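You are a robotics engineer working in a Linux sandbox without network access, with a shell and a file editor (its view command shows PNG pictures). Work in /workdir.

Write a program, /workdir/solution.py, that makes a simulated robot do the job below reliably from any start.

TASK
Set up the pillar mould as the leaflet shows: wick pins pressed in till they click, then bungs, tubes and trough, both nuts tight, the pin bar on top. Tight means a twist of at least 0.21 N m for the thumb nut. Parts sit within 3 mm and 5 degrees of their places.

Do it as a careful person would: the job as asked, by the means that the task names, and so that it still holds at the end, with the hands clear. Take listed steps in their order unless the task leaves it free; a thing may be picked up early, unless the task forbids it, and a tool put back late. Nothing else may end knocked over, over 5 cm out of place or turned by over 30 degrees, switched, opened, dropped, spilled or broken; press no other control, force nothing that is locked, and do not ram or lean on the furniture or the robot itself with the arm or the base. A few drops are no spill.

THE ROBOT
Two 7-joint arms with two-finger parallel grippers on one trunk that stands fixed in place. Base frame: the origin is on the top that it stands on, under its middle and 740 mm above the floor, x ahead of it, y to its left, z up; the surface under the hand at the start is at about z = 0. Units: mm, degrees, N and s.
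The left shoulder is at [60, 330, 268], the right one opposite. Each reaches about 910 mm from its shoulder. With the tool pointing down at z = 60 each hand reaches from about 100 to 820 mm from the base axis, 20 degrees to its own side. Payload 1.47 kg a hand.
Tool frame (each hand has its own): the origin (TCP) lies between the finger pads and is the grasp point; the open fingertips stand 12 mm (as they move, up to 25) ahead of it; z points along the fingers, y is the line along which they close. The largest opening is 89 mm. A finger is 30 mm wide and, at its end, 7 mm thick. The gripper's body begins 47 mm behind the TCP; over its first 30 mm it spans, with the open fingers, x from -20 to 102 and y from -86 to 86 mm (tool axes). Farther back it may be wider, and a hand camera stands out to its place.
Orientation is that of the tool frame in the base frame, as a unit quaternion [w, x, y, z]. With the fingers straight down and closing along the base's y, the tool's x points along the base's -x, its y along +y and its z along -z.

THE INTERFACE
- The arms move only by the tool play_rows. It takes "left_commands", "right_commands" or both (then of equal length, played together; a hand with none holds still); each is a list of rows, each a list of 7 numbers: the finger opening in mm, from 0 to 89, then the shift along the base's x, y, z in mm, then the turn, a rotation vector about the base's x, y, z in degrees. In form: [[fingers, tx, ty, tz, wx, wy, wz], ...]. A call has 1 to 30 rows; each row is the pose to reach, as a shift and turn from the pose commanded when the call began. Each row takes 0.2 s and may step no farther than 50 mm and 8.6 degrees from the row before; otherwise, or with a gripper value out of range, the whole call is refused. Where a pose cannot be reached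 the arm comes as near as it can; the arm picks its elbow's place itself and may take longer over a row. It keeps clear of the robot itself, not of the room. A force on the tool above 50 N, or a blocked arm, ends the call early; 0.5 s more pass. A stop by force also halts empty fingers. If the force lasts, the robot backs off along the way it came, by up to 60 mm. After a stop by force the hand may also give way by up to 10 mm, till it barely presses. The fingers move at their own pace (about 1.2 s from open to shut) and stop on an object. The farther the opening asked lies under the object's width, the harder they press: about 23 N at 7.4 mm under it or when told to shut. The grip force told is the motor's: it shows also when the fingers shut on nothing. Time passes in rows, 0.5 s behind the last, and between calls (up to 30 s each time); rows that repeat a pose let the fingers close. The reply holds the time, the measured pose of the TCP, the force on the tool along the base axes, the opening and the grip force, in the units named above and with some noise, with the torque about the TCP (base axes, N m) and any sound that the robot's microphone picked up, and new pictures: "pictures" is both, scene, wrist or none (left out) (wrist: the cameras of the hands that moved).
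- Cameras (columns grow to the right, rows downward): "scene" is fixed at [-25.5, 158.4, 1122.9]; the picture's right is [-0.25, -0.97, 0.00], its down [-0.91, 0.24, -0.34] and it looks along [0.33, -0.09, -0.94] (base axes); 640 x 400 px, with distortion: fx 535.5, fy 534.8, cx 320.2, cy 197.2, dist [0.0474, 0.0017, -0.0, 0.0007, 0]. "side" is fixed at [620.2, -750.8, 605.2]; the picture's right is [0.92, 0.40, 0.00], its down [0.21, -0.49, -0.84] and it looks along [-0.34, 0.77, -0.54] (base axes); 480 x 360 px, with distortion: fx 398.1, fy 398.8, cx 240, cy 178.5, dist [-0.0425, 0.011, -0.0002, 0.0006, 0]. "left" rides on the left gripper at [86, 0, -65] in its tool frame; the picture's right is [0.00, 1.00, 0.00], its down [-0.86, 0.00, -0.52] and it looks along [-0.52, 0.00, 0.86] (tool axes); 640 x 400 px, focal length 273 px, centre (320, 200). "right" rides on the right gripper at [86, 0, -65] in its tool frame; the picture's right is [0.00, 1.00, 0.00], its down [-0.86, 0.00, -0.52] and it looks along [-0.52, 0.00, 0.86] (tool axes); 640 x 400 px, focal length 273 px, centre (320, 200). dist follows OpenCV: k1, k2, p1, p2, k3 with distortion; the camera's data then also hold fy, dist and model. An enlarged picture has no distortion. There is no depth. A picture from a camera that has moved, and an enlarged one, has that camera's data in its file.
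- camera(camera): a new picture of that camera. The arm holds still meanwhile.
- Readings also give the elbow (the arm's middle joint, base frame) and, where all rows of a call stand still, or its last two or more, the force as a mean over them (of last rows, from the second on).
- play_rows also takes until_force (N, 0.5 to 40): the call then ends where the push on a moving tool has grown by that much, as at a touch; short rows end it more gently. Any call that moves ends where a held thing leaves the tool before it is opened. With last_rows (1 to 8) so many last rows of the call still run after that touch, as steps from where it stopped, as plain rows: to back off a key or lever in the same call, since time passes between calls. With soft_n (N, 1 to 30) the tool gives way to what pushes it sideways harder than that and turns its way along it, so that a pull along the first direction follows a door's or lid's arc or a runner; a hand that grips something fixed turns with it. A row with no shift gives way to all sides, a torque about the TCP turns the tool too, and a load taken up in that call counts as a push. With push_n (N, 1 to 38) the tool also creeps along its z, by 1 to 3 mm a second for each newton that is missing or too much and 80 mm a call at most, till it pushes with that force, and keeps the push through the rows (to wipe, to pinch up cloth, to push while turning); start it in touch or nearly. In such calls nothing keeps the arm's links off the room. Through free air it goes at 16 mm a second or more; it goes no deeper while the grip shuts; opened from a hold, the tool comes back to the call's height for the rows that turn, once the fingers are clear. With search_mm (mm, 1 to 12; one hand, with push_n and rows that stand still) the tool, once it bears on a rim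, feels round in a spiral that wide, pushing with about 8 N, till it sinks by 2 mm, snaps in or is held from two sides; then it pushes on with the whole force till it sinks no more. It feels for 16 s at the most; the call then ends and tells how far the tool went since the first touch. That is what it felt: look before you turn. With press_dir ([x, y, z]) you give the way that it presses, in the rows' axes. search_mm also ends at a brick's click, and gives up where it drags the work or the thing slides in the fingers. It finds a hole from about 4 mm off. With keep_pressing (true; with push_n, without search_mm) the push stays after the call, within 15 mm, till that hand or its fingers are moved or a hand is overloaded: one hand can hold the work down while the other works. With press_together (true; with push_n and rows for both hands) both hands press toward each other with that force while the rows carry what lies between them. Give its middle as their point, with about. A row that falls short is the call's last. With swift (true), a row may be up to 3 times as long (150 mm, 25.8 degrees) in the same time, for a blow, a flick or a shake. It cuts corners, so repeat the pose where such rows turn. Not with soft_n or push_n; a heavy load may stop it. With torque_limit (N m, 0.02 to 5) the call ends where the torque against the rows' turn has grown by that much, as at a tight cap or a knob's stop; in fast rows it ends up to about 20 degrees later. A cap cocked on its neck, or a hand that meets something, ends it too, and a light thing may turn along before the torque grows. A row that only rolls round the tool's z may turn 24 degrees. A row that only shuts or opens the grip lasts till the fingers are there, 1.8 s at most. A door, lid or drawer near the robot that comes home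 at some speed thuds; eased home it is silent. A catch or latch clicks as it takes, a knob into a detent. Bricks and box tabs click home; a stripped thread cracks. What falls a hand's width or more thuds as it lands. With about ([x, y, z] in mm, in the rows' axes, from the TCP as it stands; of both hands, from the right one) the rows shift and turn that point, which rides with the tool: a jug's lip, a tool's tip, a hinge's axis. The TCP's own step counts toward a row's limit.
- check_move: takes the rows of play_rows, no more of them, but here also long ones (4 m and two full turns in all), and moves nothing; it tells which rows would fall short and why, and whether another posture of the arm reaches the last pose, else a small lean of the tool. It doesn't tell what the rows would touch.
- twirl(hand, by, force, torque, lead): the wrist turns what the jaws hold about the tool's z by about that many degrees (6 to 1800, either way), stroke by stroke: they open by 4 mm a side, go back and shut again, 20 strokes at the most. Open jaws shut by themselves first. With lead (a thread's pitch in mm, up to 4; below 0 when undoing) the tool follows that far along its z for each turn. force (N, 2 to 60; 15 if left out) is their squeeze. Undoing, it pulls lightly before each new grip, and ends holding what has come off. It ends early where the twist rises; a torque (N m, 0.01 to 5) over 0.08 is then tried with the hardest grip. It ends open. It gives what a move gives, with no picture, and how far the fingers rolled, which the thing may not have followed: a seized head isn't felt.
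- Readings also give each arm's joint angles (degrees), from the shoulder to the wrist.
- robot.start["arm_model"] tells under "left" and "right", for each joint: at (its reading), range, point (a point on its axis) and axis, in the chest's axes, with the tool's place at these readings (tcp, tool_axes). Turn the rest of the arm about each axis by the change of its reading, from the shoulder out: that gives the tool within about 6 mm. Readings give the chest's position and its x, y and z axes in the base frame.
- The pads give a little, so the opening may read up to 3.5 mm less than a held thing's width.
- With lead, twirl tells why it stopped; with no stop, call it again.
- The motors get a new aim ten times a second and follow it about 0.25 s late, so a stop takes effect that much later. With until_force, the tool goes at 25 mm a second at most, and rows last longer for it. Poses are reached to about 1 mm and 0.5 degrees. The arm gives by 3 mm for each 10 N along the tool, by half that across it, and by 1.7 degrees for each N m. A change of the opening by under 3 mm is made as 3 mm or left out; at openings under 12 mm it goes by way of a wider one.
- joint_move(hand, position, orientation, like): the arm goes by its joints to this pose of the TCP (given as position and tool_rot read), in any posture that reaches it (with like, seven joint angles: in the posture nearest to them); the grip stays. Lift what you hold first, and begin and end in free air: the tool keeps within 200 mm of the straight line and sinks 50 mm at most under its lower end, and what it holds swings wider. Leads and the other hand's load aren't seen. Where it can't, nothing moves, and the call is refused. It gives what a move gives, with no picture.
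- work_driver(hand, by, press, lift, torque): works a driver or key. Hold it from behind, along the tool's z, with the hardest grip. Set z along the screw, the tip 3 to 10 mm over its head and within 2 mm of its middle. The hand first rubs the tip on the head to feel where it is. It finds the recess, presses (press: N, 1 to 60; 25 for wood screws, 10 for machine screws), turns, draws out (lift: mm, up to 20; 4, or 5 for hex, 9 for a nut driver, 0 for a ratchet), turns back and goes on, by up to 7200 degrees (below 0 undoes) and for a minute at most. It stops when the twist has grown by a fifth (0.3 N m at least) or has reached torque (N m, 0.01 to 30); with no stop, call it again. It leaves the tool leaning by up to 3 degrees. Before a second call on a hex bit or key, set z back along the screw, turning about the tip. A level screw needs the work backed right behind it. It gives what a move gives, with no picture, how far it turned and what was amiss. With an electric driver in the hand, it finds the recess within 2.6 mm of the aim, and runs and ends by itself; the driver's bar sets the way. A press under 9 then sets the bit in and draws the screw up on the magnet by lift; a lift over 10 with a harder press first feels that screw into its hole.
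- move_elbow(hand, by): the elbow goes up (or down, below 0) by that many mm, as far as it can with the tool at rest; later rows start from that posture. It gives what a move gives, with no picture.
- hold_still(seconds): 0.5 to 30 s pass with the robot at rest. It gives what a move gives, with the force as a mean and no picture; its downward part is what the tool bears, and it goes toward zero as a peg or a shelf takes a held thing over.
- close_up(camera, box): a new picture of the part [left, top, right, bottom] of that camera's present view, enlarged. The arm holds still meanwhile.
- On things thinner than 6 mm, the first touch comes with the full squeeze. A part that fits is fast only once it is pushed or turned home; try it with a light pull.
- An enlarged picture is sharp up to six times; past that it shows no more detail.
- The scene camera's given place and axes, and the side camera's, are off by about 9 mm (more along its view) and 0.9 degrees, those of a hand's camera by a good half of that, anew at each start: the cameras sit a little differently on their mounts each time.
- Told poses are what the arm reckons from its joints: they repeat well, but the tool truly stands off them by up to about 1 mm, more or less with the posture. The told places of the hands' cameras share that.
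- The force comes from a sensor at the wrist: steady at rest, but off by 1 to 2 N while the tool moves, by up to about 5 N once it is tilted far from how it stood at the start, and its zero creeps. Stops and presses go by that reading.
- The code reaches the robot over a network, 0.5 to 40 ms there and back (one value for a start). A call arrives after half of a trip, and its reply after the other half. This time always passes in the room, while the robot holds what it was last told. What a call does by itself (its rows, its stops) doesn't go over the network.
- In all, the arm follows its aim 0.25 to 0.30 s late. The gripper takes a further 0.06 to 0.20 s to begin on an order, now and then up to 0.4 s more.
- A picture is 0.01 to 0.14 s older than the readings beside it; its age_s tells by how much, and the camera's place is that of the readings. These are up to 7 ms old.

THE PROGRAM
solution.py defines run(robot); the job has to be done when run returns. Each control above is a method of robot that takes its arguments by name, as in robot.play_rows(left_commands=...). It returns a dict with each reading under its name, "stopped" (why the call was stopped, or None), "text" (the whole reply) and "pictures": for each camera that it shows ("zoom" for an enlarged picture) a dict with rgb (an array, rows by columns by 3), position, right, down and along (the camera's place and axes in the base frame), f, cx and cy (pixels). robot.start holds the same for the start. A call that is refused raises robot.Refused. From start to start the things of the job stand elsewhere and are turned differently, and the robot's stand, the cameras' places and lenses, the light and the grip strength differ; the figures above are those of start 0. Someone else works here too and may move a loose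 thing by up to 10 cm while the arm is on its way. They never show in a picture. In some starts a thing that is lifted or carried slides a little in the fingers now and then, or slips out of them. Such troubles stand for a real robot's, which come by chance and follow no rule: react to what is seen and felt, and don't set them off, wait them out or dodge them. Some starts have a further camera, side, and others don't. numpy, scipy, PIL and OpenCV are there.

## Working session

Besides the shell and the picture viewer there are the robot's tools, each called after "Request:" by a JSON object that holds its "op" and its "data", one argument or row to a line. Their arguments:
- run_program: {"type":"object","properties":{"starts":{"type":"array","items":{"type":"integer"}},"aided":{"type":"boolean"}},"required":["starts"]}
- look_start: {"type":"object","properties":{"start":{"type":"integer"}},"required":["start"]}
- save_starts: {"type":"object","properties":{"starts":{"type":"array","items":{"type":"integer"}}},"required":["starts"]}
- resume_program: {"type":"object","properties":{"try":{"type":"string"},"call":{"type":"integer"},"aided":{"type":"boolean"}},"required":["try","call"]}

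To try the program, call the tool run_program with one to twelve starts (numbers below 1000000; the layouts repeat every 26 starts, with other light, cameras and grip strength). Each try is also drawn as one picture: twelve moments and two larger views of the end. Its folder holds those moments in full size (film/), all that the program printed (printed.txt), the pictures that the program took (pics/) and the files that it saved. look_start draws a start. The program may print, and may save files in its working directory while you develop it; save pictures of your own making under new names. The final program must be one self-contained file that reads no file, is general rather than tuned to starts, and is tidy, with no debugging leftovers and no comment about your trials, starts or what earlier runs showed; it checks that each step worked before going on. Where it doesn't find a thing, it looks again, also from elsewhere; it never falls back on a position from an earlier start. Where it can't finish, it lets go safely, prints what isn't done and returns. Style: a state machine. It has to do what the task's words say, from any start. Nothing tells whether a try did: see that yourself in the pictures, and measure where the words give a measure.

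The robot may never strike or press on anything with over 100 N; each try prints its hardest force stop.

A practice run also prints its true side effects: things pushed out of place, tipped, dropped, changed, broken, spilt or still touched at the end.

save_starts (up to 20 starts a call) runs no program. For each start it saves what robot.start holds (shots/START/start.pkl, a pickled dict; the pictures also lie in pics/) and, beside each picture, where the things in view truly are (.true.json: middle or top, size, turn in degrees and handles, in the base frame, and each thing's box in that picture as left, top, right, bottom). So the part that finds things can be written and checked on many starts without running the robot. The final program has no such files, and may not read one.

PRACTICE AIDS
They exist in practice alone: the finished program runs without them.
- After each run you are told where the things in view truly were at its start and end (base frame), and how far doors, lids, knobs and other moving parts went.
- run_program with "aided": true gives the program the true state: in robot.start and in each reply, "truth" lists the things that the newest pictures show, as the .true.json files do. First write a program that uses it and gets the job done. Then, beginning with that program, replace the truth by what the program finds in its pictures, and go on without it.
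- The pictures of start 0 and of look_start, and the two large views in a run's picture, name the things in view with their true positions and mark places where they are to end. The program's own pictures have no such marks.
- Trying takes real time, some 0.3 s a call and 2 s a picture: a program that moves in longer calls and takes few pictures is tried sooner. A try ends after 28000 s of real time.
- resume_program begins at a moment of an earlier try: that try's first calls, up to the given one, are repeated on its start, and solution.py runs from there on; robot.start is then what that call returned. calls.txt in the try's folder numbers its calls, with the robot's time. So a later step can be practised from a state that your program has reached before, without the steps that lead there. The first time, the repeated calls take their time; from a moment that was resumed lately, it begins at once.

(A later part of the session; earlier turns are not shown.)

View /workdir/runs/060_start181/film.png

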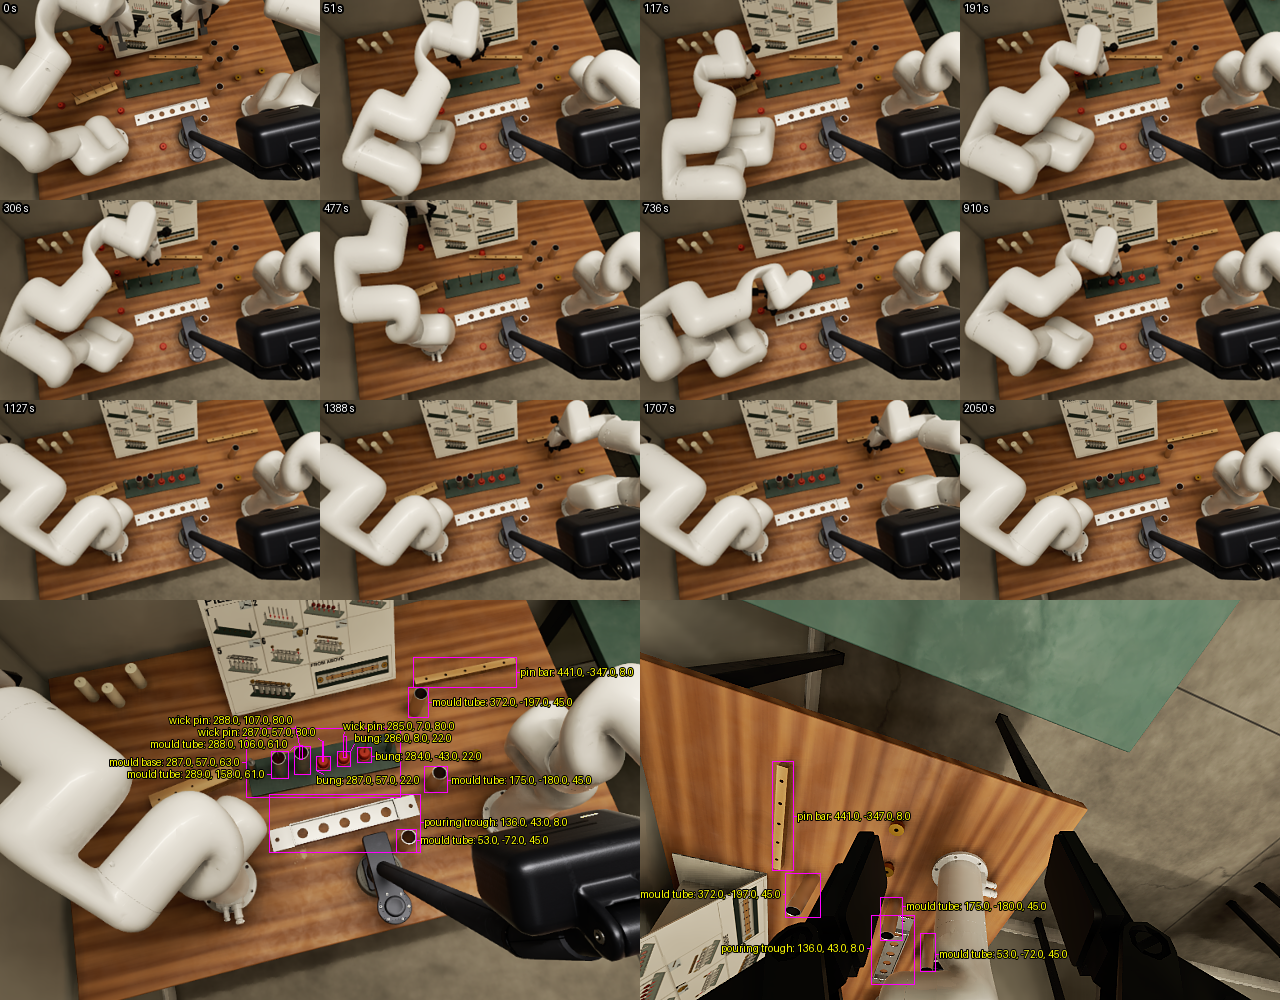

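```bash
cd /workdir; awk '$2>1100 && $2<1480' runs/060_start181/calls.txt | awk '{printf "%s:%s:%s  ", $1,$2,$4} END {print ""}' | fold -w 220; ls runs/060_start181/pics | grep png | sed -n '120,220p' | tr '\n' ' '
```

```text
665:1100.9:joint_move  666:1101.9:hold_still  667:1104.3:joint_move  668:1105.3:hold_still  669:1106.5:play_rows  670:1111.0:play_rows  671:1114.9:play_rows  672:1116.7:play_rows  673:1118.0:play_rows  674:1119.3:play_ro
ws  675:1121.1:play_rows  676:1122.2:play_rows  677:1123.4:play_rows  678:1127.1:joint_move  679:1128.1:hold_still  680:1130.3:joint_move  681:1131.4:hold_still  682:1132.3:play_rows  683:1132.3:close_up  684:1132.4:chec
k_move  685:1138.9:play_rows  686:1139.8:play_rows  687:1139.9:close_up  688:1140.6:play_rows  689:1143.8:play_rows  690:1145.3:play_rows  691:1145.3:close_up  692:1146.7:play_rows  693:1148.0:play_rows  694:1149.8:joint
_move  695:1150.8:hold_still  696:1152.9:play_rows  697:1153.0:close_up  698:1153.7:play_rows  699:1155.6:joint_move  700:1156.6:hold_still  701:1156.7:check_move  702:1162.8:play_rows  703:1169.3:play_rows  704:1170.6:p
lay_rows  705:1171.5:play_rows  706:1172.9:play_rows  707:1174.2:play_rows  708:1174.2:close_up  709:1174.3:check_move  710:1180.8:play_rows  711:1181.8:play_rows  712:1181.8:close_up  713:1182.5:play_rows  714:1185.7:pl
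ay_rows  715:1187.2:play_rows  716:1187.2:close_up  717:1188.6:play_rows  718:1190.0:play_rows  719:1192.6:joint_move  720:1193.6:hold_still  721:1196.5:play_rows  722:1196.5:close_up  723:1197.3:play_rows  724:1199.2:jo
int_move  725:1200.2:hold_still  726:1200.2:check_move  727:1206.4:play_rows  728:1213.1:play_rows  729:1214.6:play_rows  730:1215.5:play_rows  731:1216.8:play_rows  732:1218.4:play_rows  733:1218.4:close_up  734:1218.5:
check_move  735:1225.0:play_rows  736:1226.0:play_rows  737:1226.0:close_up  738:1226.7:play_rows  739:1229.9:play_rows  740:1231.4:play_rows  741:1231.4:close_up  742:1232.8:play_rows  743:1234.1:play_rows  744:1236.7:j
oint_move  745:1237.7:hold_still  746:1240.6:play_rows  747:1240.6:close_up  748:1241.3:play_rows  749:1243.3:joint_move  750:1244.3:hold_still  751:1244.3:check_move  752:1250.4:play_rows  753:1257.2:play_rows  754:1258
.5:play_rows  755:1259.2:play_rows  756:1260.6:play_rows  757:1262.2:play_rows  758:1262.2:close_up  759:1262.2:check_move  760:1268.8:play_rows  761:1269.7:play_rows  762:1269.7:close_up  763:1272.9:play_rows  764:1274.
4:play_rows  765:1274.4:close_up  766:1275.8:play_rows  767:1277.3:play_rows  768:1279.8:joint_move  769:1280.8:hold_still  770:1283.7:play_rows  771:1283.8:close_up  772:1284.5:play_rows  773:1286.3:joint_move  774:1287
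.3:hold_still  775:1287.3:check_move  776:1293.4:play_rows  777:1300.1:play_rows  778:1301.5:play_rows  779:1302.2:play_rows  780:1303.5:play_rows  781:1305.2:play_rows  782:1305.2:close_up  783:1305.3:check_move  784:13
11.8:play_rows  785:1312.7:play_rows  786:1312.8:close_up  787:1313.5:play_rows  788:1316.6:play_rows  789:1318.2:play_rows  790:1318.2:close_up  791:1319.6:play_rows  792:1320.9:play_rows  793:1323.4:joint_move  794:132
4.5:hold_still  795:1327.4:play_rows  796:1327.4:close_up  797:1328.1:play_rows  798:1330.1:joint_move  799:1331.1:hold_still  800:1331.1:check_move  801:1337.2:play_rows  802:1344.0:play_rows  803:1345.3:play_rows  804:
1346.0:play_rows  805:1347.4:play_rows  806:1349.0:play_rows  807:1349.0:close_up  808:1349.1:check_move  809:1355.6:play_rows  810:1356.5:play_rows  811:1356.6:close_up  812:1357.3:play_rows  813:1360.5:play_rows  814:1
362.0:play_rows  815:1362.0:close_up  816:1363.4:play_rows  817:1364.7:play_rows  818:1367.3:joint_move  819:1368.3:hold_still  820:1371.2:play_rows  821:1371.2:close_up  822:1372.0:play_rows  823:1373.9:joint_move  824:
1374.9:hold_still  825:1374.9:check_move  826:1381.1:play_rows  827:1387.8:play_rows  828:1389.2:play_rows  829:1389.9:play_rows  830:1391.2:play_rows  831:1392.8:play_rows  832:1392.8:close_up  833:1392.9:check_move  83
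4:1399.4:play_rows  835:1400.4:play_rows  836:1400.4:close_up  837:1401.1:play_rows  838:1404.3:play_rows  839:1405.8:play_rows  840:1405.8:close_up  841:1407.2:play_rows  842:1408.5:play_rows  843:1411.1:joint_move  844
:1412.1:hold_still  845:1415.0:play_rows  846:1415.0:close_up  847:1415.8:play_rows  848:1417.7:joint_move  849:1418.7:hold_still  850:1418.7:check_move  851:1424.8:play_rows  852:1431.3:play_rows  853:1432.6:play_rows  
854:1433.3:play_rows  855:1434.7:play_rows  856:1436.2:play_rows  857:1436.3:close_up  858:1436.3:check_move  859:1442.9:play_rows  860:1443.8:play_rows  861:1443.8:close_up  862:1444.6:play_rows  863:1447.7:play_rows  8
64:1449.2:play_rows  865:1449.3:close_up  866:1450.6:play_rows  867:1452.0:play_rows  868:1454.5:joint_move  869:1455.5:hold_still  870:1458.4:play_rows  871:1458.5:close_up  872:1459.2:play_rows  873:1461.8:joint_move  
874:1462.8:hold_still  875:1462.8:check_move  876:1469.7:play_rows  877:1476.4:play_rows  878:1477.8:play_rows  879:1478.5:play_rows  880:1479.8:play_rows  
405_zoom.png 409_zoom.png 413_zoom.png 449_zoom.png 452_zoom.png 455_zoom.png 458_zoom.png 461_zoom.png 464_zoom.png 468_zoom.png 473_zoom.png 477_zoom.png 483_zoom.png 484_zoom.png 489_zoom.png 495_zoom.png 500_zoom.png 504_zoom.png 524_zoom.png 527_zoom.png 531_zoom.png 535_zoom.png 542_zoom.png 543_zoom.png 550_zoom.png 555_zoom.png 559_zoom.png 563_zoom.png 579_zoom.png 583_zoom.png 587_zoom.png 591_zoom.png 597_zoom.png 598_zoom.png 605_zoom.png 611_zoom.png 615_zoom.png 619_zoom.png 640_zoom.png 644_zoom.png 648_zoom.png 655_zoom.png 656_zoom.png 663_zoom.png 670_zoom.png 674_zoom.png 678_zoom.png 684_zoom.png 685_zoom.png 691_zoom.png 696_zoom.png 701_zoom.png 705_zoom.png 711_zoom.png 712_zoom.png 713_right.png 719_zoom.png 740_zoom.png 744_zoom.png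 748_zoom.png 754_zoom.png 765_zoom.png 769_zoom.png 774_zoom.png 780_zoom.png 791_zoom.png 795_zoom.png 799_zoom.png 805_zoom.png 817_zoom.png 821_zoom.png 824_zoom.png 830_zoom.png 841_zoom.png 845_zoom.png 850_zoom.png 856_zoom.png 867_zoom.png 871_zoom.png 875_zoom.png 881_zoom.png 893_zoom.png 897_zoom.png 901_zoom.png 907_zoom.png 918_zoom.png 922_zoom.png 926_zoom.png 932_zoom.png 944_zoom.png 948_zoom.png 952_zoom.png 958_zoom.png 969_zoom.png 973_zoom.png 977_zoom.png 984_zoom.png 995_zoom.png 999_zoom.png 
```

View /workdir/runs/060_start187/film.png

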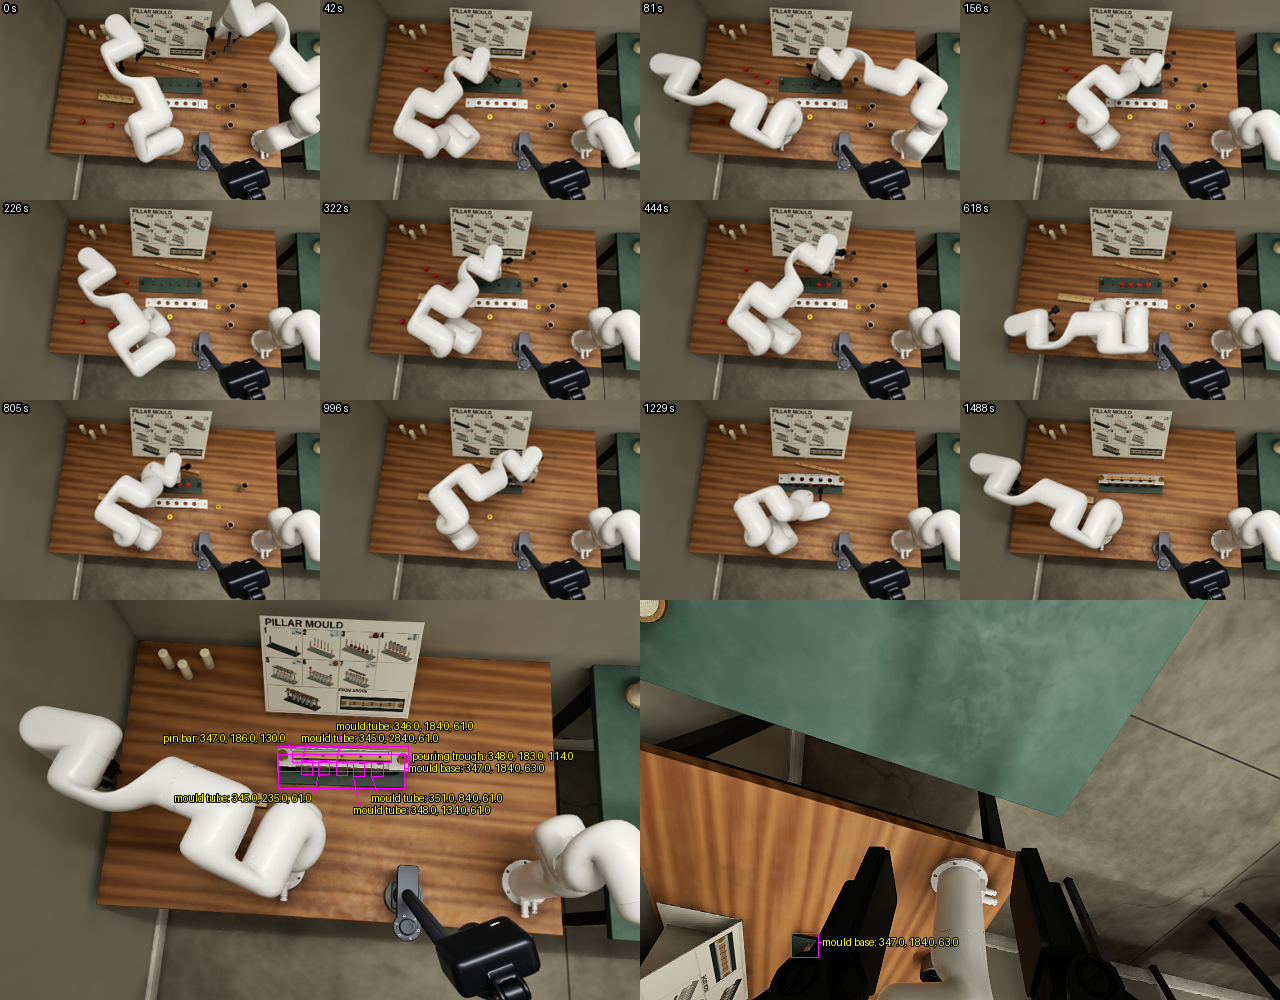

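```bash
cd /workdir; for s in 181 182 183 184 185 186 187 188 189 190; do echo "== $s"; cat runs/060_start$s/printed.txt; md5sum runs/060_start$s/solution.py | cut -c1-32; done; grep -nE "open\(|pickle|imwrite|imread|np\.load|truth" solution.py | head
```

```text
== 181
The pin slipped out of the fingers.
The bung slipped out of the fingers.
The tube slipped out of the fingers.
The tube slipped out of the fingers.
Stopped: fitting the tube at +0 did not work
Not done: tube at -100, tube at -50, tube at +0, trough at +0, nut at -160, nut at +160, bar at +0
1f4da0e667123abd8dff151da0334e93
== 182
The mould is set up.
1f4da0e667123abd8dff151da0334e93
== 183
The mould is set up.
1f4da0e667123abd8dff151da0334e93
== 184
The pin slipped out of the fingers.
The mould is set up.
1f4da0e667123abd8dff151da0334e93
== 185
The pin slipped out of the fingers.
The bung slipped out of the fingers.
The mould is set up.
1f4da0e667123abd8dff151da0334e93
== 186
The mould is set up.
1f4da0e667123abd8dff151da0334e93
== 187
The mould is set up.
1f4da0e667123abd8dff151da0334e93
== 188
The nut slipped out of the fingers.
The mould is set up.
1f4da0e667123abd8dff151da0334e93
== 189
The mould is set up.
1f4da0e667123abd8dff151da0334e93
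== 190
The mould is set up.
1f4da0e667123abd8dff151da0334e93
```

```bash
cd /workdir; python3 - <<'E'
from PIL import Image, ImageDraw
d='runs/060_start181/pics/'
names=['705_zoom','711_zoom','712_zoom','713_right','719_zoom','740_zoom','744_zoom','748_zoom','754_zoom','765_zoom','769_zoom','774_zoom','780_zoom','791_zoom','795_zoom','799_zoom']
W,H=400,300
s=Image.new('RGB',(W*4,H*4))
for i,n in enumerate(names):
    im=Image.open(d+n+'.png').convert('RGB'); im.thumbnail((W,H))
    ImageDraw.Draw(im).text((4,4),n,fill=(255,255,0))
    s.paste(im,((i%4)*W,(i//4)*H))
s.save('/tmp/m181.png')
E
sed -n '625,700p' runs/060_start181/calls.txt | awk '{printf "%s:%s:%s  ", $1,$2,$4} END {print ""}' | fold -w 220; grep -nE "^class |^def |    def " solution.py | sed -n '1,220p' | tr -s ' ' | cut -c1-70 | paste - - - | column -t -s $'\t' | cut -c1-220
```

```text
625:1037.3:play_rows  626:1039.9:joint_move  627:1040.9:hold_still  628:1043.8:play_rows  629:1043.8:close_up  630:1043.8:close_up  631:1044.6:play_rows  632:1049.9:play_rows  633:1053.6:play_rows  634:1055.0:play_rows  
635:1056.5:play_rows  636:1056.5:close_up  637:1057.7:play_rows  638:1059.5:joint_move  639:1060.6:hold_still  640:1061.5:play_rows  641:1061.5:close_up  642:1061.6:check_move  643:1068.1:play_rows  644:1069.1:play_rows 
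 645:1069.1:close_up  646:1069.8:play_rows  647:1073.0:play_rows  648:1074.5:play_rows  649:1074.5:close_up  650:1075.9:play_rows  651:1077.2:play_rows  652:1079.5:joint_move  653:1080.6:hold_still  654:1083.5:play_rows 
 655:1083.5:close_up  656:1083.5:close_up  657:1083.6:camera  658:1084.8:play_rows  659:1090.2:play_rows  660:1093.5:play_rows  661:1094.9:play_rows  662:1096.4:play_rows  663:1096.4:close_up  664:1097.6:play_rows  665:1
100.9:joint_move  666:1101.9:hold_still  667:1104.3:joint_move  668:1105.3:hold_still  669:1106.5:play_rows  670:1111.0:play_rows  671:1114.9:play_rows  672:1116.7:play_rows  673:1118.0:play_rows  674:1119.3:play_rows  6
75:1121.1:play_rows  676:1122.2:play_rows  677:1123.4:play_rows  678:1127.1:joint_move  679:1128.1:hold_still  680:1130.3:joint_move  681:1131.4:hold_still  682:1132.3:play_rows  683:1132.3:close_up  684:1132.4:check_mov
e  685:1138.9:play_rows  686:1139.8:play_rows  687:1139.9:close_up  688:1140.6:play_rows  689:1143.8:play_rows  690:1145.3:play_rows  691:1145.3:close_up  692:1146.7:play_rows  693:1148.0:play_rows  694:1149.8:joint_move
  695:1150.8:hold_still  696:1152.9:play_rows  697:1153.0:close_up  698:1153.7:play_rows  699:1155.6:joint_move  700:1156.6:hold_still  bash: column: command not found
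```

View /tmp/m181.png

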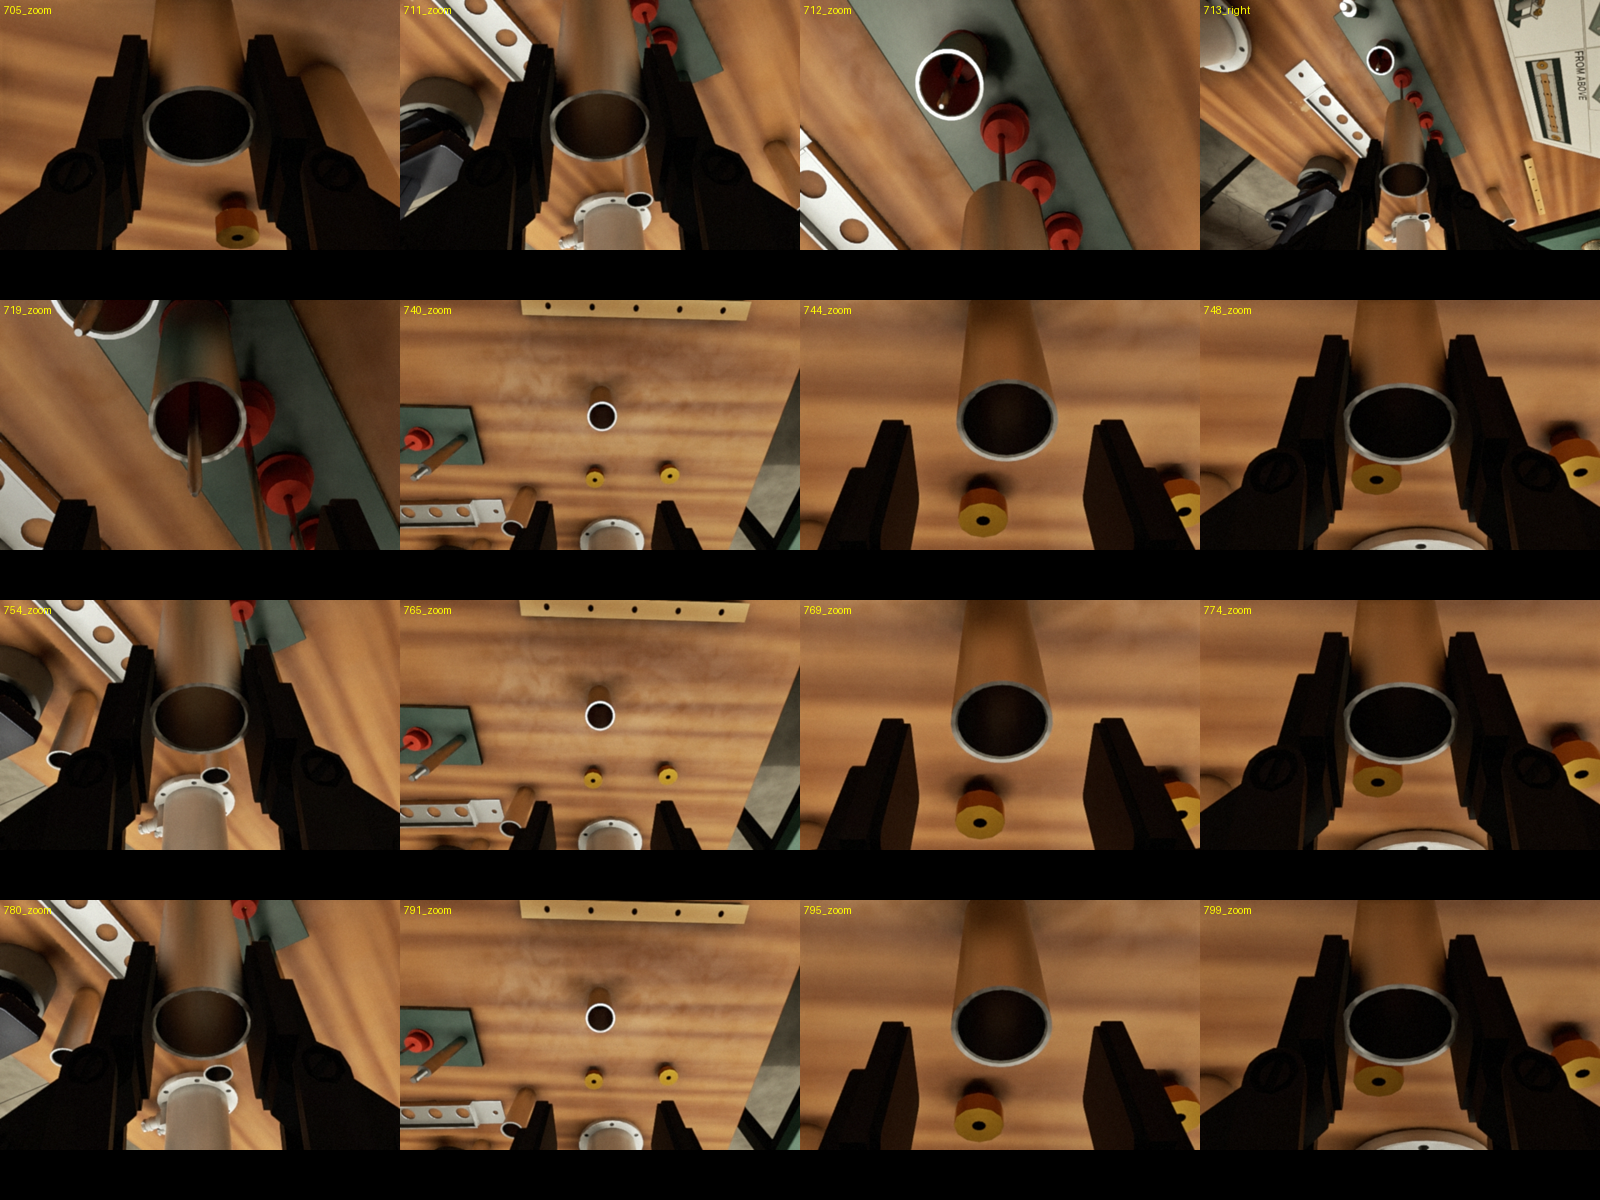

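```bash
cd /workdir; grep -nE "def .*(held|in_hand|hand|ring|rim|tube)" solution.py; cat runs/060_start181/pics/754_zoom.json; echo; cat runs/060_start181/pics/748_zoom.json
```

```text
45:def bearing(vector):
282:def ring_map(plan, radius):
635:def find_standing_tubes(views, centre, half):
882:def hand_boxes(opening):
897:def hand_gaps(points, tool, opening):
905:def hand_clearance(points, place, tool, opening):
909:def hand_depths(tool, opening):
945:    def __init__(self, hands):
1022:    def arm_is_clear(self, hand, joints, corners=HAND_CORNERS):
1033:    def wrist_is_clear(self, hand, place, tool, obstacles):
1040:    def admits(self, hand, place, tool, corners=HAND_CORNERS):
1049:    def admits_way(self, hand, poses):
1054:    def admits_swing(self, hand, place, tool):
1063:    def staging(self, hand, place, tool):
1077:    def outlook(self, hand, outward, radius=380.0, lean=-15.0):
1141:    def was_refused(self, hand, thing, lean, yaw, within=25):
1145:    def stance(self, hand, thing, lean, yaws, points):
1237:    def landings(self, hand, thing, lean):
1347:    def allows(self, hand, place, tool, points):
1585:    def travel(self, hand, place, tool):
1593:    def go(self, hand, place, tool):
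1611:    def leg(self, hand, move, place, tool):
1617:    def park(self, hand):
1638:    def look_round(self, hand, angles):
1671:    def calibrate(self, hand, earlier):
2039:    def held(self):
{"position": [332.3, 128.1, 313.9], "right": [0.8531, -0.5218, 0.0001], "down": [-0.4467, -0.7301, 0.5171], "along": [-0.2697, -0.4412, -0.8559], "f": 545.5, "cx": 306.0, "cy": 28.0, "age_s": 0.032}
{"position": [425.0, -306.6, 157.8], "right": [0.0041, -1.0, -0.0002], "down": [-0.855, -0.0036, 0.5186], "along": [-0.5186, -0.002, -0.855], "f": 606.1, "cx": 304.4, "cy": 6.7, "age_s": 0.026}
```

```bash
cd /workdir; grep -nE "Retry|class .*Exception|class .*\(" solution.py | head -60
```

```text
167:class Thing(Pose):
196:class Fallen(Thing):
729:class Stuck(Exception):
733:class Slipped(Exception):
1104:class Rescue(Plan):
1124:class Shove(Plan):
1293:class Rescuer(Planner):
```

```bash
cd /workdir; sed -n 1930,2140p solution.py
```

```text
        return self.doubt(thing) if empty or kind is not PIN and not hindered else self.choose

    def roll_over(self):
        """Tips the bar, which lies on its side, over by its top edge; where room is short, first takes it elsewhere."""
        plan, hand, bar = self.plan, self.hand, self.plan.thing
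        bar.centre, bar.yaw = self.between_fingers(bar.centre), yaw_of(hand.tool)
        side = self.planner.rolling_side(bar, hand.aim_tool, bar)
        if side is None:
            for plan.spot, plan.end_yaw in self.planner.landings(hand, bar, plan.lean):
                if self.planner.rolling_side(plan.spot, attitude(plan.end_yaw, plan.lean), bar) is not None:
                    return self.lift
        edge = hand.aim + 25 * UP
        hand.grip(BAR.opening)
        hand.move(edge)
        if side is not None:
            hand.grip(0)
            hand.move(edge + 11 * side)
            hand.feel(hand.aim - 20 * UP, force=3, step=2)
            hand.wipe(25 * side, 6)
        hand.move(at(hand.aim, CARRY_HEIGHT))
        return self.doubt(bar)

    def between_fingers(self, place):
        """Where the fingers have pushed this place as they closed."""
        closing = self.hand.tool[:, 1]
        return place - closing * ((place - self.hand.place) @ closing)

    def lift(self):
        hand, thing = self.hand, self.plan.thing
        pose = Pose(self.between_fingers(thing.centre), thing.yaw)
        pose = self.kind.marks and self.gauge(pose, self.kind.marks, pose.centre, 3) or pose
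        self.hold = Pose(hand.tool.T @ (pose.centre - hand.place), pose.yaw - yaw_of(hand.tool))
        self.room.loose.remove(thing)
        hand.loaded = True
        high, over, grip = grasp_path(thing, hand.aim_tool)
        hand.move(hand.aim + over - grip, step=10)
        if self.plan.spot and self.is_over(self.plan.spot, self.plan.end_yaw):
            return self.set_down
        column = min(COLUMNS, key=thing.outline_distance)
        if self.kind.long and thing.outline_distance(column) < 115:    # a shoulder bulges over its column's foot
            hand.move(over + 0.6 * (high - over))
            aside = (115 - thing.outline_distance(column)) * unit(thing.centre - column)
            hand.move(hand.aim + aside)
            high += aside
        hand.move(high)
        return self.set_down if self.plan.spot else self.carry

    def take_up(self):
        """Grips a fallen thing where it lies, and lifts it."""
        plan, hand, thing = self.plan, self.hand, self.plan.thing
        tool, high = attitude(plan.yaw, plan.lean), at(plan.grip, CARRY_HEIGHT)
        self.refuse()
        hand.grip(plan.opening)
        if not (self.travel(hand, high, tool) and hand.reaches([plan.grip], tool)):
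            return self.choose
        known = min((other for other in self.room.loose if other.kind is thing.kind),
                    key=lambda other: apart(other.middle(), thing.middle()))
        if hand.feel(plan.grip + 25 * UP, tool):
            hand.feel(plan.grip - 1.5 * UP, tool, 3, 2)
        if hand.place[2] < plan.grip[2] + 4:
            if hand.touched and thing.kind is PIN:
                hand.move(hand.aim - 2 * UP)    # else the fingertips ride up over the pin
            hand.grip(max(thing.kind.gap - 14, 0))
            if hand.opening + 2.5 < hand.gap < thing.kind.width + 3:
                self.hold = Pose(hand.tool.T @ (thing.centre - hand.place) * [1, 0, 1])
                self.room.loose.remove(known)
                hand.loaded = True
                hand.move(hand.aim + 30 * UP, step=10)
                hand.move(at(high, plan.height or CARRY_HEIGHT))
                self.slot = self.slot if plan.spot else plan.slot
                return self.stand if plan.spot else self.carry
            hand.grip(plan.opening)
        hand.move(at(hand.aim, CARRY_HEIGHT))
        return self.doubt(known)

    def stand(self):
        """Lowers the thing that was taken up till it meets its rest, lets it settle, and goes to see how it stands."""
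        plan, hand = self.plan, self.hand
        tool = attitude(plan.end_yaw, plan.end_lean)
        if not (plan.height and hand.reaches([at(plan.drop, plan.height)], tool)
                and hand.move(at(plan.drop, plan.height), tool, 20)):
            self.travel(hand, at(plan.drop, CARRY_HEIGHT), tool)
        if hand.feel(at(hand.aim, plan.drop[2] + 25)):
            hand.feel(at(hand.aim, plan.drop[2] + (0.5 if self.kind is PIN else -8)), force=2.5, step=2)
        place = hand.place + plan.spot.middle() - plan.drop
        hand.grip(plan.opening + 6)
        hand.move(hand.aim + 40 * UP, step=10)
        hand.move(at(hand.aim, CARRY_HEIGHT))
        return self.lose(self.kind, place, plan.thing.sure * plan.spot.axis if self.kind is PIN else np.zeros(3))

    def shove(self):
        """Moves a thing toward the open with the shut fingers, and goes to see where it is then."""
        plan, hand = self.plan, self.hand
        tool = attitude(plan.yaw, plan.lean)
        self.refuse()
        hand.grip(0)
        if not (self.travel(hand, at(plan.start, CARRY_HEIGHT), tool)
                and hand.reaches([plan.start, plan.start + plan.stroke], tool)):
            return self.choose
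        if hand.feel(plan.start + 25 * UP, tool):
            hand.feel(plan.start - (8 if plan.on_top else 1) * UP, tool, 3, 2)
        if hand.place[2] < plan.start[2] + 12:
            if hand.touched and plan.on_top:
                hand.wipe(plan.stroke, 5)
            else:
                hand.feel(hand.aim + plan.stroke, force=6, step=4)
        hand.move(at(hand.aim, CARRY_HEIGHT))
        return self.doubt(plan.thing)

    def held(self):
        """Where the thing in the hand is."""
        return Pose(self.hand.place + self.hand.tool @ self.hold.centre, yaw_of(self.hand.tool) + self.hold.yaw)

    def has_slid(self):
        """Whether the held thing's marks show that it has moved in the fingers."""
        pose = self.held()
        seen = self.gauge(pose, self.kind.marks, pose.centre, 6)
        return not seen or apart(seen.centre, pose.centre) > 1.3 or abs(wrap(seen.yaw - pose.yaw)) > 0.6

    def is_over(self, spot, yaw):
        """Whether the held thing hangs so close over this spot that it can go there without being lifted high."""
        over = grasp_path(spot, attitude(yaw, self.plan.end_lean))[1]
        return np.linalg.norm(over - self.hand.aim) < 32 and abs(wrap(yaw - yaw_of(self.hand.aim_tool))) < 10

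    def set_down(self):
        """Stands the held thing on the table: on the spot that was planned, where it came from, or on another free one."""
        plan, hand = self.plan, self.hand
        known = [(spot, yaw) for spot, yaw in ((plan.spot, plan.end_yaw), (plan.thing, plan.yaw)) if spot and not spot.centre[2]]
        for spot, yaw in chain(known, islice(self.planner.landings(hand, plan.thing, plan.end_lean), 0, 40, 8)):
            tool = attitude(yaw, plan.end_lean)
            high, over, grip = grasp_path(spot, tool)
            low = self.is_over(spot, yaw)
            if (low or self.travel(hand, high, tool)) and hand.reaches([over, grip], tool):
                if hand.feel(over + (0 if low else 20) * UP, tool):
                    hand.feel(at(over, (spot.centre - tool @ self.hold.centre)[2] - 4), force=3, step=2)
                if hand.touched and self.held().centre[2] < 26:
                    thing = Thing(at(self.held().centre, 0), self.held().yaw, self.kind)
                    self.room.loose.append(thing)
                    hand.grip(self.kind.opening)
                    hand.move(at(hand.aim, hand.aim[2] + over[2] - grip[2]))
                    hand.move(high)
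                    return self.doubt(thing) if self.kind is PIN else self.choose
                hand.move(high)
            self.planner.refused.append((hand, plan.lean, spot.centre, yaw))
        raise Stuck(f"the {self.kind.name} cannot be set down")

    def over_slot(self, foot):
        """The pose of the tool that holds the part over its place with its foot at this height."""
        yaw = self.plan.end_yaw
        if self.kind.long:
            yaw += wrap(self.target.yaw - self.hold.yaw - yaw, 180)
        tool = attitude(yaw, self.plan.end_lean)
        return at(self.target.centre, foot) - tool @ self.hold.centre, tool

    def carry(self):
        """Takes the part over its place, and measures that place afresh."""
        hand, kind, base = self.hand, self.kind, self.room.base
        self.target = self.room.seated(kind, self.slot, 0.0)
        place, tool = self.over_slot(kind.above)
        asides = [way * (100 + kind.width / 2) * heading(base.yaw + 90) * kind.long for way in (1, -1)]
        asides.sort(key=lambda aside: apart(base.centre + aside, self.plan.thing.centre))
        if not any(self.travel(hand, at(place + aside, CARRY_HEIGHT), tool) for aside in asides):
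            raise Stuck("the mould is out of reach")
        if not kind.long:
            hand.feel(at(place, max(place[2], 190)), tool)
        if kind is not PIN and self.has_slid():
            return self.set_down
        self.check_base()
        self.target = self.room.seated(kind, self.slot, 0.0)
        return self.insert if kind is PIN else self.feed

    def lower(self, nudge):
        """Lowers the part over its place, shifted and turned by this nudge, till it touches; gives the height of its foot."""
        hand, kind, (along, across, yaw) = self.hand, self.kind, nudge
        place, level = self.over_slot(kind.above)
        top, tool = Pose(place, yaw_of(level)).point(along, 0, across), turn([0, 0, yaw]) @ level
        bottom, force = FEEDS[kind]
        hand.move(at(top, hand.aim[2]), tool)
        if hand.feel(top, tool):
            hand.move(top, tool)
            if kind is not TUBE or hand.feel(top - (kind.above - bottom - 26) * UP, tool, force):
                hand.feel(top - (kind.above - bottom) * UP, tool, force, 2)
        return self.held().centre[2]

    def back_off(self):
        """Raises the part clear of what it has met."""
        foot = self.held().centre[2]
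        self.hand.move(self.hand.aim + (14 if foot > self.kind.above - 2 else self.kind.above - foot) * UP, step=15)

    def feed(self):
        """Lowers the part into its place, feeling round for it where it meets an edge."""
        hand, kind = self.hand, self.kind
        if kind.long:
            place, level = self.over_slot(kind.above)
            hand.move(at(place, hand.aim[2]), level)
        for nudge in islice(self.nudges.get((kind, self.slot), NUDGES[kind]), len(NUDGES[kind])):
            if THROUGH[kind] < self.lower(nudge) < kind.above and kind is NUT:
                hand.wipe(np.zeros(3), 9, search_mm=4)
            if self.held().centre[2] < THROUGH[kind]:
                return self.tighten if kind is NUT else self.let_go
            self.back_off()
            if self.has_slid():
                break
        hand.move(at(hand.aim, CARRY_HEIGHT))
        return self.set_down

    def insert(self):
        """Feels for the socket with the pin's foot, and presses the pin home only where it stands in it."""
        self.ear.last = None
        for sounded, nudge in enumerate([NUDGES[PIN][0], *NUDGES[PIN]]):
            if SOCKET.height - 4 < self.lower(nudge) < SOCKET.height - 0.3:
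```

```bash
cd /workdir; grep -n "def gauge" -A22 solution.py; grep -n "^class View" -A48 solution.py; grep -n "^TUBE" -A4 solution.py; grep -nE "^def (fit|refine|locate|match|measure)[a-z_]*" -A34 solution.py | head -150
```

```text
1743:    def gauge(self, pose, marks, near, slack):
1744-        """The pose as its marks round the place near give it, or None."""
1745-        span = 1.6 * marks.radius + slack + (8 if len(marks.places) == 1 else 50)
1746-        return measure(self.hand.look(at(near, pose.centre[2] + marks.z), span), pose, marks, slack)
1747-
1748-    def mould_marks(self):
1749-        """The marks that show on the mould before the present part is on."""
1750-        free = tuple(slot for slot in SOCKETS if (self.kind, slot) not in self.room.fitted or self.kind is PIN)
1751-        if self.kind in (PIN, BUNG, TUBE):
1752-            return replace(FLANGES if self.kind is TUBE else BASE.marks, places=free)
1753-        if self.kind is TROUGH:
1754-            return Marks(SOCKETS, TUBE.seat + TUBE.height, TUBE.marks.radius, dark)
1755-        return replace(TROUGH.marks, z=TROUGH.seat + TROUGH.marks.z, shade=dark)
1756-
1757-    def check_base(self):
1758-        """Measures where the base stands now; where its marks don't show, it is taken to be where it was."""
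1759-        hand, base, marks = self.hand, self.room.base, self.mould_marks()
1760-        pose = self.gauge(base, marks, base.point(np.clip(self.slot, -100, 100)), 6)
1761-        if not pose:
1762-            if self.kind is NUT:    # from over a stud the fingers may hide the trough
1763-                hand.move(at(hand.aim, 240))
1764-                hand.move(at(base.point(self.slot / 5), 240))
1765-            view = hand.look()
227:class View:
228-    """A hand camera's picture, placed in the base frame by way of the camera's mount."""
229-
230-    def __init__(self, picture, tcp, gap, mount):
231-        self.rgb, self.gap = picture["rgb"].astype(np.float32), gap
232-        self.f, self.centre = picture["f"], np.array([picture["cx"], picture["cy"]])
233-        told = np.array([picture["right"], picture["down"], picture["along"]]).T @ CAMERA_AXES
234-        self.tool, self.tcp = Rotation.from_matrix(told).as_matrix(), np.array(tcp, float)
235-        self.wood = wood_tint(self.rgb)
236-        self.set_mount(mount)
237-
238-    def set_mount(self, mount):
239-        self.place = self.tcp + self.tool @ (CAMERA_AT + mount[:3])
240-        self.axes = turn(mount[3:]) @ CAMERA_AXES @ self.tool.T
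241-
242-    def project(self, points):
243-        seen = (np.asarray(points, float) - self.place) @ self.axes.T
244-        return self.centre + self.f * seen[..., :2] / np.maximum(seen[..., 2:], 1e-3)
245-
246-    def shows(self, points, margin=0.0):
247-        pixels = self.project(points)
248-        return ((pixels > margin) & (pixels < np.array(self.rgb.shape[1::-1]) - margin)).all(-1)
249-
250-    def behind_fingers(self, points):
251-        """Whether the hand's own fingers hide these points."""
252-        eye = (self.place - self.tcp) @ self.tool
253-        sight = (points - self.place) @ self.tool
254-        hidden = np.zeros(sight.shape[:-1], bool)
255-        for face in (-16.0, 0.0, 16.0):
256-            share = (face - eye[0]) / np.minimum(sight[..., 0], -1e-6)
257-            side = np.abs(eye[1] + share * sight[..., 1]) - self.gap / 2
258-            back = finger_reach(self.gap) + 2 - eye[2] - share * sight[..., 2]
259-            hidden |= (share < 1) & (back > 0) & (side > -2) & (side < 10 + 0.6 * back)
260-        return hidden
261-
262-    def grain(self, point):
263-        """The size of a pixel at this point."""
264-        return float((point - self.place) @ self.axes[2] / self.f)
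265-
266-    def at_height(self, point, z):
267-        """Where the line of sight to this point passes the height z."""
268-        return self.place + (point - self.place) * (z - self.place[2]) / (point[2] - self.place[2])
269-
270-    def sample(self, points, layer=None):
271-        pixels = (self.project(points) - 0.5).astype(np.float32)
272-        return cv2.remap(self.rgb if layer is None else layer, pixels[..., 0], pixels[..., 1],
273-                         cv2.INTER_LINEAR, borderMode=cv2.BORDER_REPLICATE)
274-
275-    def plan(self, centre, half, step, yaw=0.0):
154:TUBE = Kind("tube", 32, 32, 90, Marks(MIDDLE, 90, 14, dark), 67.3, 48, 31, SOCKETS, 156, 16)
155-TROUGH = Kind("trough", 350, 52, 16, Marks(SOCKETS, 3.8, 11.6, warm), 3.6, 61, 52, MIDDLE, 155, 106)
156-NUT = Kind("nut", 30, 30, 24, Marks(MIDDLE, 24, 3.7, dark), 12.2, 46, 29, STUDS, 132, 111)
157-BAR = Kind("bar", 260, 18, 16, Marks(SOCKETS, 16, 3.4, dark), 4.5, 27, 18, MIDDLE, 154, 122)
158-ORDER = (PIN, BUNG, TUBE, TROUGH, NUT, BAR)
301:def fit_circle(view, shade, centre, radius, reach):
302-    """Fits a level circle to the edge where shade(colours) falls outward.
303-
304-    Gives its centre, its radius and the share of its rim that was found.
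305-    """
306-    centre, spokes = np.array(centre, float), heading(np.arange(0, 360, 4.0))
307-    pixel = max(view.grain(centre), 0.1)
308-    slope, index = np.c_[spokes[:, :2], np.ones(len(spokes))], np.arange(len(spokes))
309-    for width in (max(reach, 2.5 * pixel), max(reach / 2, 2.5 * pixel), 2.5 * pixel):
310-        steps = np.arange(-width - 2 * pixel, width + 2 * pixel, pixel / 2)
311-        profile = shade(view.sample(centre + spokes[:, None] * (radius + steps)[None, :, None]))
312-        fall = cv2.GaussianBlur(-np.gradient(profile, axis=1), (9, 1), 1.5)
313-        peak = fall[:, 3:-3].argmax(1) + 3
314-        before, top, after = (fall[index, peak + k] for k in (-1, 0, 1))
315-        edge = steps[peak] + np.clip((before - after) / np.minimum(2 * (before - 2 * top + after), -1e-9), -1, 1) * pixel / 2
316-        weight = np.ones(len(edge))
317-        for _ in range(10):
318-            change = np.linalg.lstsq(slope * weight[:, None], edge * weight, rcond=None)[0]
319-            miss = edge - slope @ change
320-            weight = (1 + (miss / max(0.3 * pixel, np.median(np.abs(miss)))) ** 2) ** -0.75
321-        centre[:2] += change[:2]
322-        radius += change[2]
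323-    return centre, radius, float(np.mean((np.abs(miss) < max(0.8 * pixel, 0.02 * radius, 0.25)) & (top > 0)))
324-
325-
326-def find_marks(view, pose, marks, slack):
327-    """The marks that this picture shows within slack of their places, as pairs of place and centre."""
328-    step = marks.radius / 10
329-    shown = [along for along in marks.places
330-             if view.shows(pose.point(along, marks.z), 20) and not view.behind_fingers(pose.point(along, marks.z))]
331-    maps = []
332-    for along in shown:
333-        colours, places = view.plan(pose.point(along, marks.z), slack + 1.5 * marks.radius, step)
334-        inside = np.linalg.norm(places - pose.point(along, marks.z), axis=-1) < slack
335-        maps.append((ring_map(marks.shade(colours), 10) * inside, places))
--
351:def measure(view, pose, marks, slack):
352-    """The pose that the marks in this picture give, or None where it shows none."""
353-    found = find_marks(view, pose, marks, slack)
354-    if not found:
355-        return None
356-    alongs, centres = (np.array(part) for part in zip(*found))
357-    yaw = pose.yaw
358-    if np.ptp(alongs) >= 80:
359-        yaw += wrap(bearing((alongs - alongs.mean()) @ centres) - yaw)
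360-    return Pose(at(np.median(centres - alongs[:, None] * heading(yaw), axis=0), pose.centre[2]), yaw)
361-
362-
363-def adjust(sightings, base, mount):
364-    """The camera's mount and the base's pose that fit the pixels of the sockets best, and the misfit."""
365-    def misses(x):
366-        pose, out = Pose(at(x[6:8], 0), x[8]), []
367-        for view, pixels in sightings:
368-            view.set_mount(x[:6])
369-            for along, pixel in pixels:
370-                point = pose.point(along, BASE.marks.z)
371-                out.append((view.project(point) - pixel) * view.grain(point))
372-        return np.r_[np.ravel(out), x[:3] / 100, x[3:6] / 5]
373-
374-    fit = least_squares(misses, np.r_[mount, base.centre[:2], base.yaw], loss="soft_l1", f_scale=0.3)
375-    return fit.x[:6], Pose(at(fit.x[6:8], 0), fit.x[8]), float(np.percentile(np.abs(misses(fit.x)[:-6]), 80))
376-
377-
378-# ---------------------------------------------------------------- finding things
379-
380-def tints(colours):
381-    """Red against green, green against blue, and brightness, as logarithms."""
382-    logs = np.log(colours + 8)
383-    return np.stack([logs[..., 0] - logs[..., 1], logs[..., 1] - logs[..., 2], logs[..., 1]], -1)
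384-
385-
--
644:def locate(kind, views, centre, half, strictness=1.0):
645-    """The things of this kind that views from several sides show round centre, the likeliest first."""
646-    if len(views) < 2:
647-        return []
648-    if kind.long:
649-        return [Thing(pose.centre, pose.yaw, kind) for z in (0, kind.seat)
650-                for pose in search(kind, views, at(centre, z), half, 0.4)]
651-    found = (find_lumps if kind in BORES else find_rods)(kind, views, centre, half)
652-    found += find_standing_tubes(views, centre, half) if kind is TUBE else []
653-    things = []
654-    for middle, axis, score in sorted(found, key=lambda one: -one[2]):
655-        if (score > strictness * (0.56 if kind in FLANKS else 0.67)
656-                and all(apart(middle, other.middle()) > 15 for other in things)):
657-            foot = middle - kind.height / 2 * axis
658-            level = next((z for z in (0, BASE.height, BLOCK.height) if abs(foot[2] - z) < 2.5), foot[2])
659-            things.append(Thing(at(middle, level), 0.0, kind) if axis[2] > 0.97 else Fallen(foot, bearing(axis), kind, axis))
660-    return things
661-
662-
663-def pointedness(view, end, outward):
664-    """Whether a pin's edges run together at its end near this place (1) or not (-0.7); 0 where no end shows."""
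665-    along, across = np.arange(-22, 14, 0.25), np.arange(-7, 7.1, 0.25)
666-    strip = end + along[:, None, None] * outward + across[:, None] * unit(np.cross(outward, end - view.place))
667-    ahead, aside = np.gradient(tints(cv2.GaussianBlur(view.sample(strip), (0, 0), 1.3)) * TINT_SCALE, axis=(0, 1))
668-    tensor = np.array([ahead * ahead, ahead * aside, aside * aside]).sum(-1)
669-    edges = np.sqrt(np.median(tensor[2, 16:64], axis=0))
670-    middle = max(range(18, len(across) - 18),
671-                 key=lambda lane: min(edges[lane - 9:lane - 4].max(), edges[lane + 5:lane + 10].max())
672-                 + edges[lane - 9:lane + 10].mean() - edges[[lane - 13, lane + 13]].mean())
673-    tapering = parallel = 0.0
674-    for side in (1, -1):
675-        lengthwise, mixed, crosswise = gaussian_filter(tensor[:, :, middle + side * np.arange(1, 11)].sum(-1), (0, 1))
676-        slant = side * np.degrees(np.arctan2(2 * mixed, crosswise - lengthwise)) / 2
677-        share = np.minimum(np.sqrt(crosswise / (np.median(crosswise[16:64]) + 1e-9)), 0.5)
678-        tapering += share * np.exp(-((slant - 14) / 7.5) ** 2)
```

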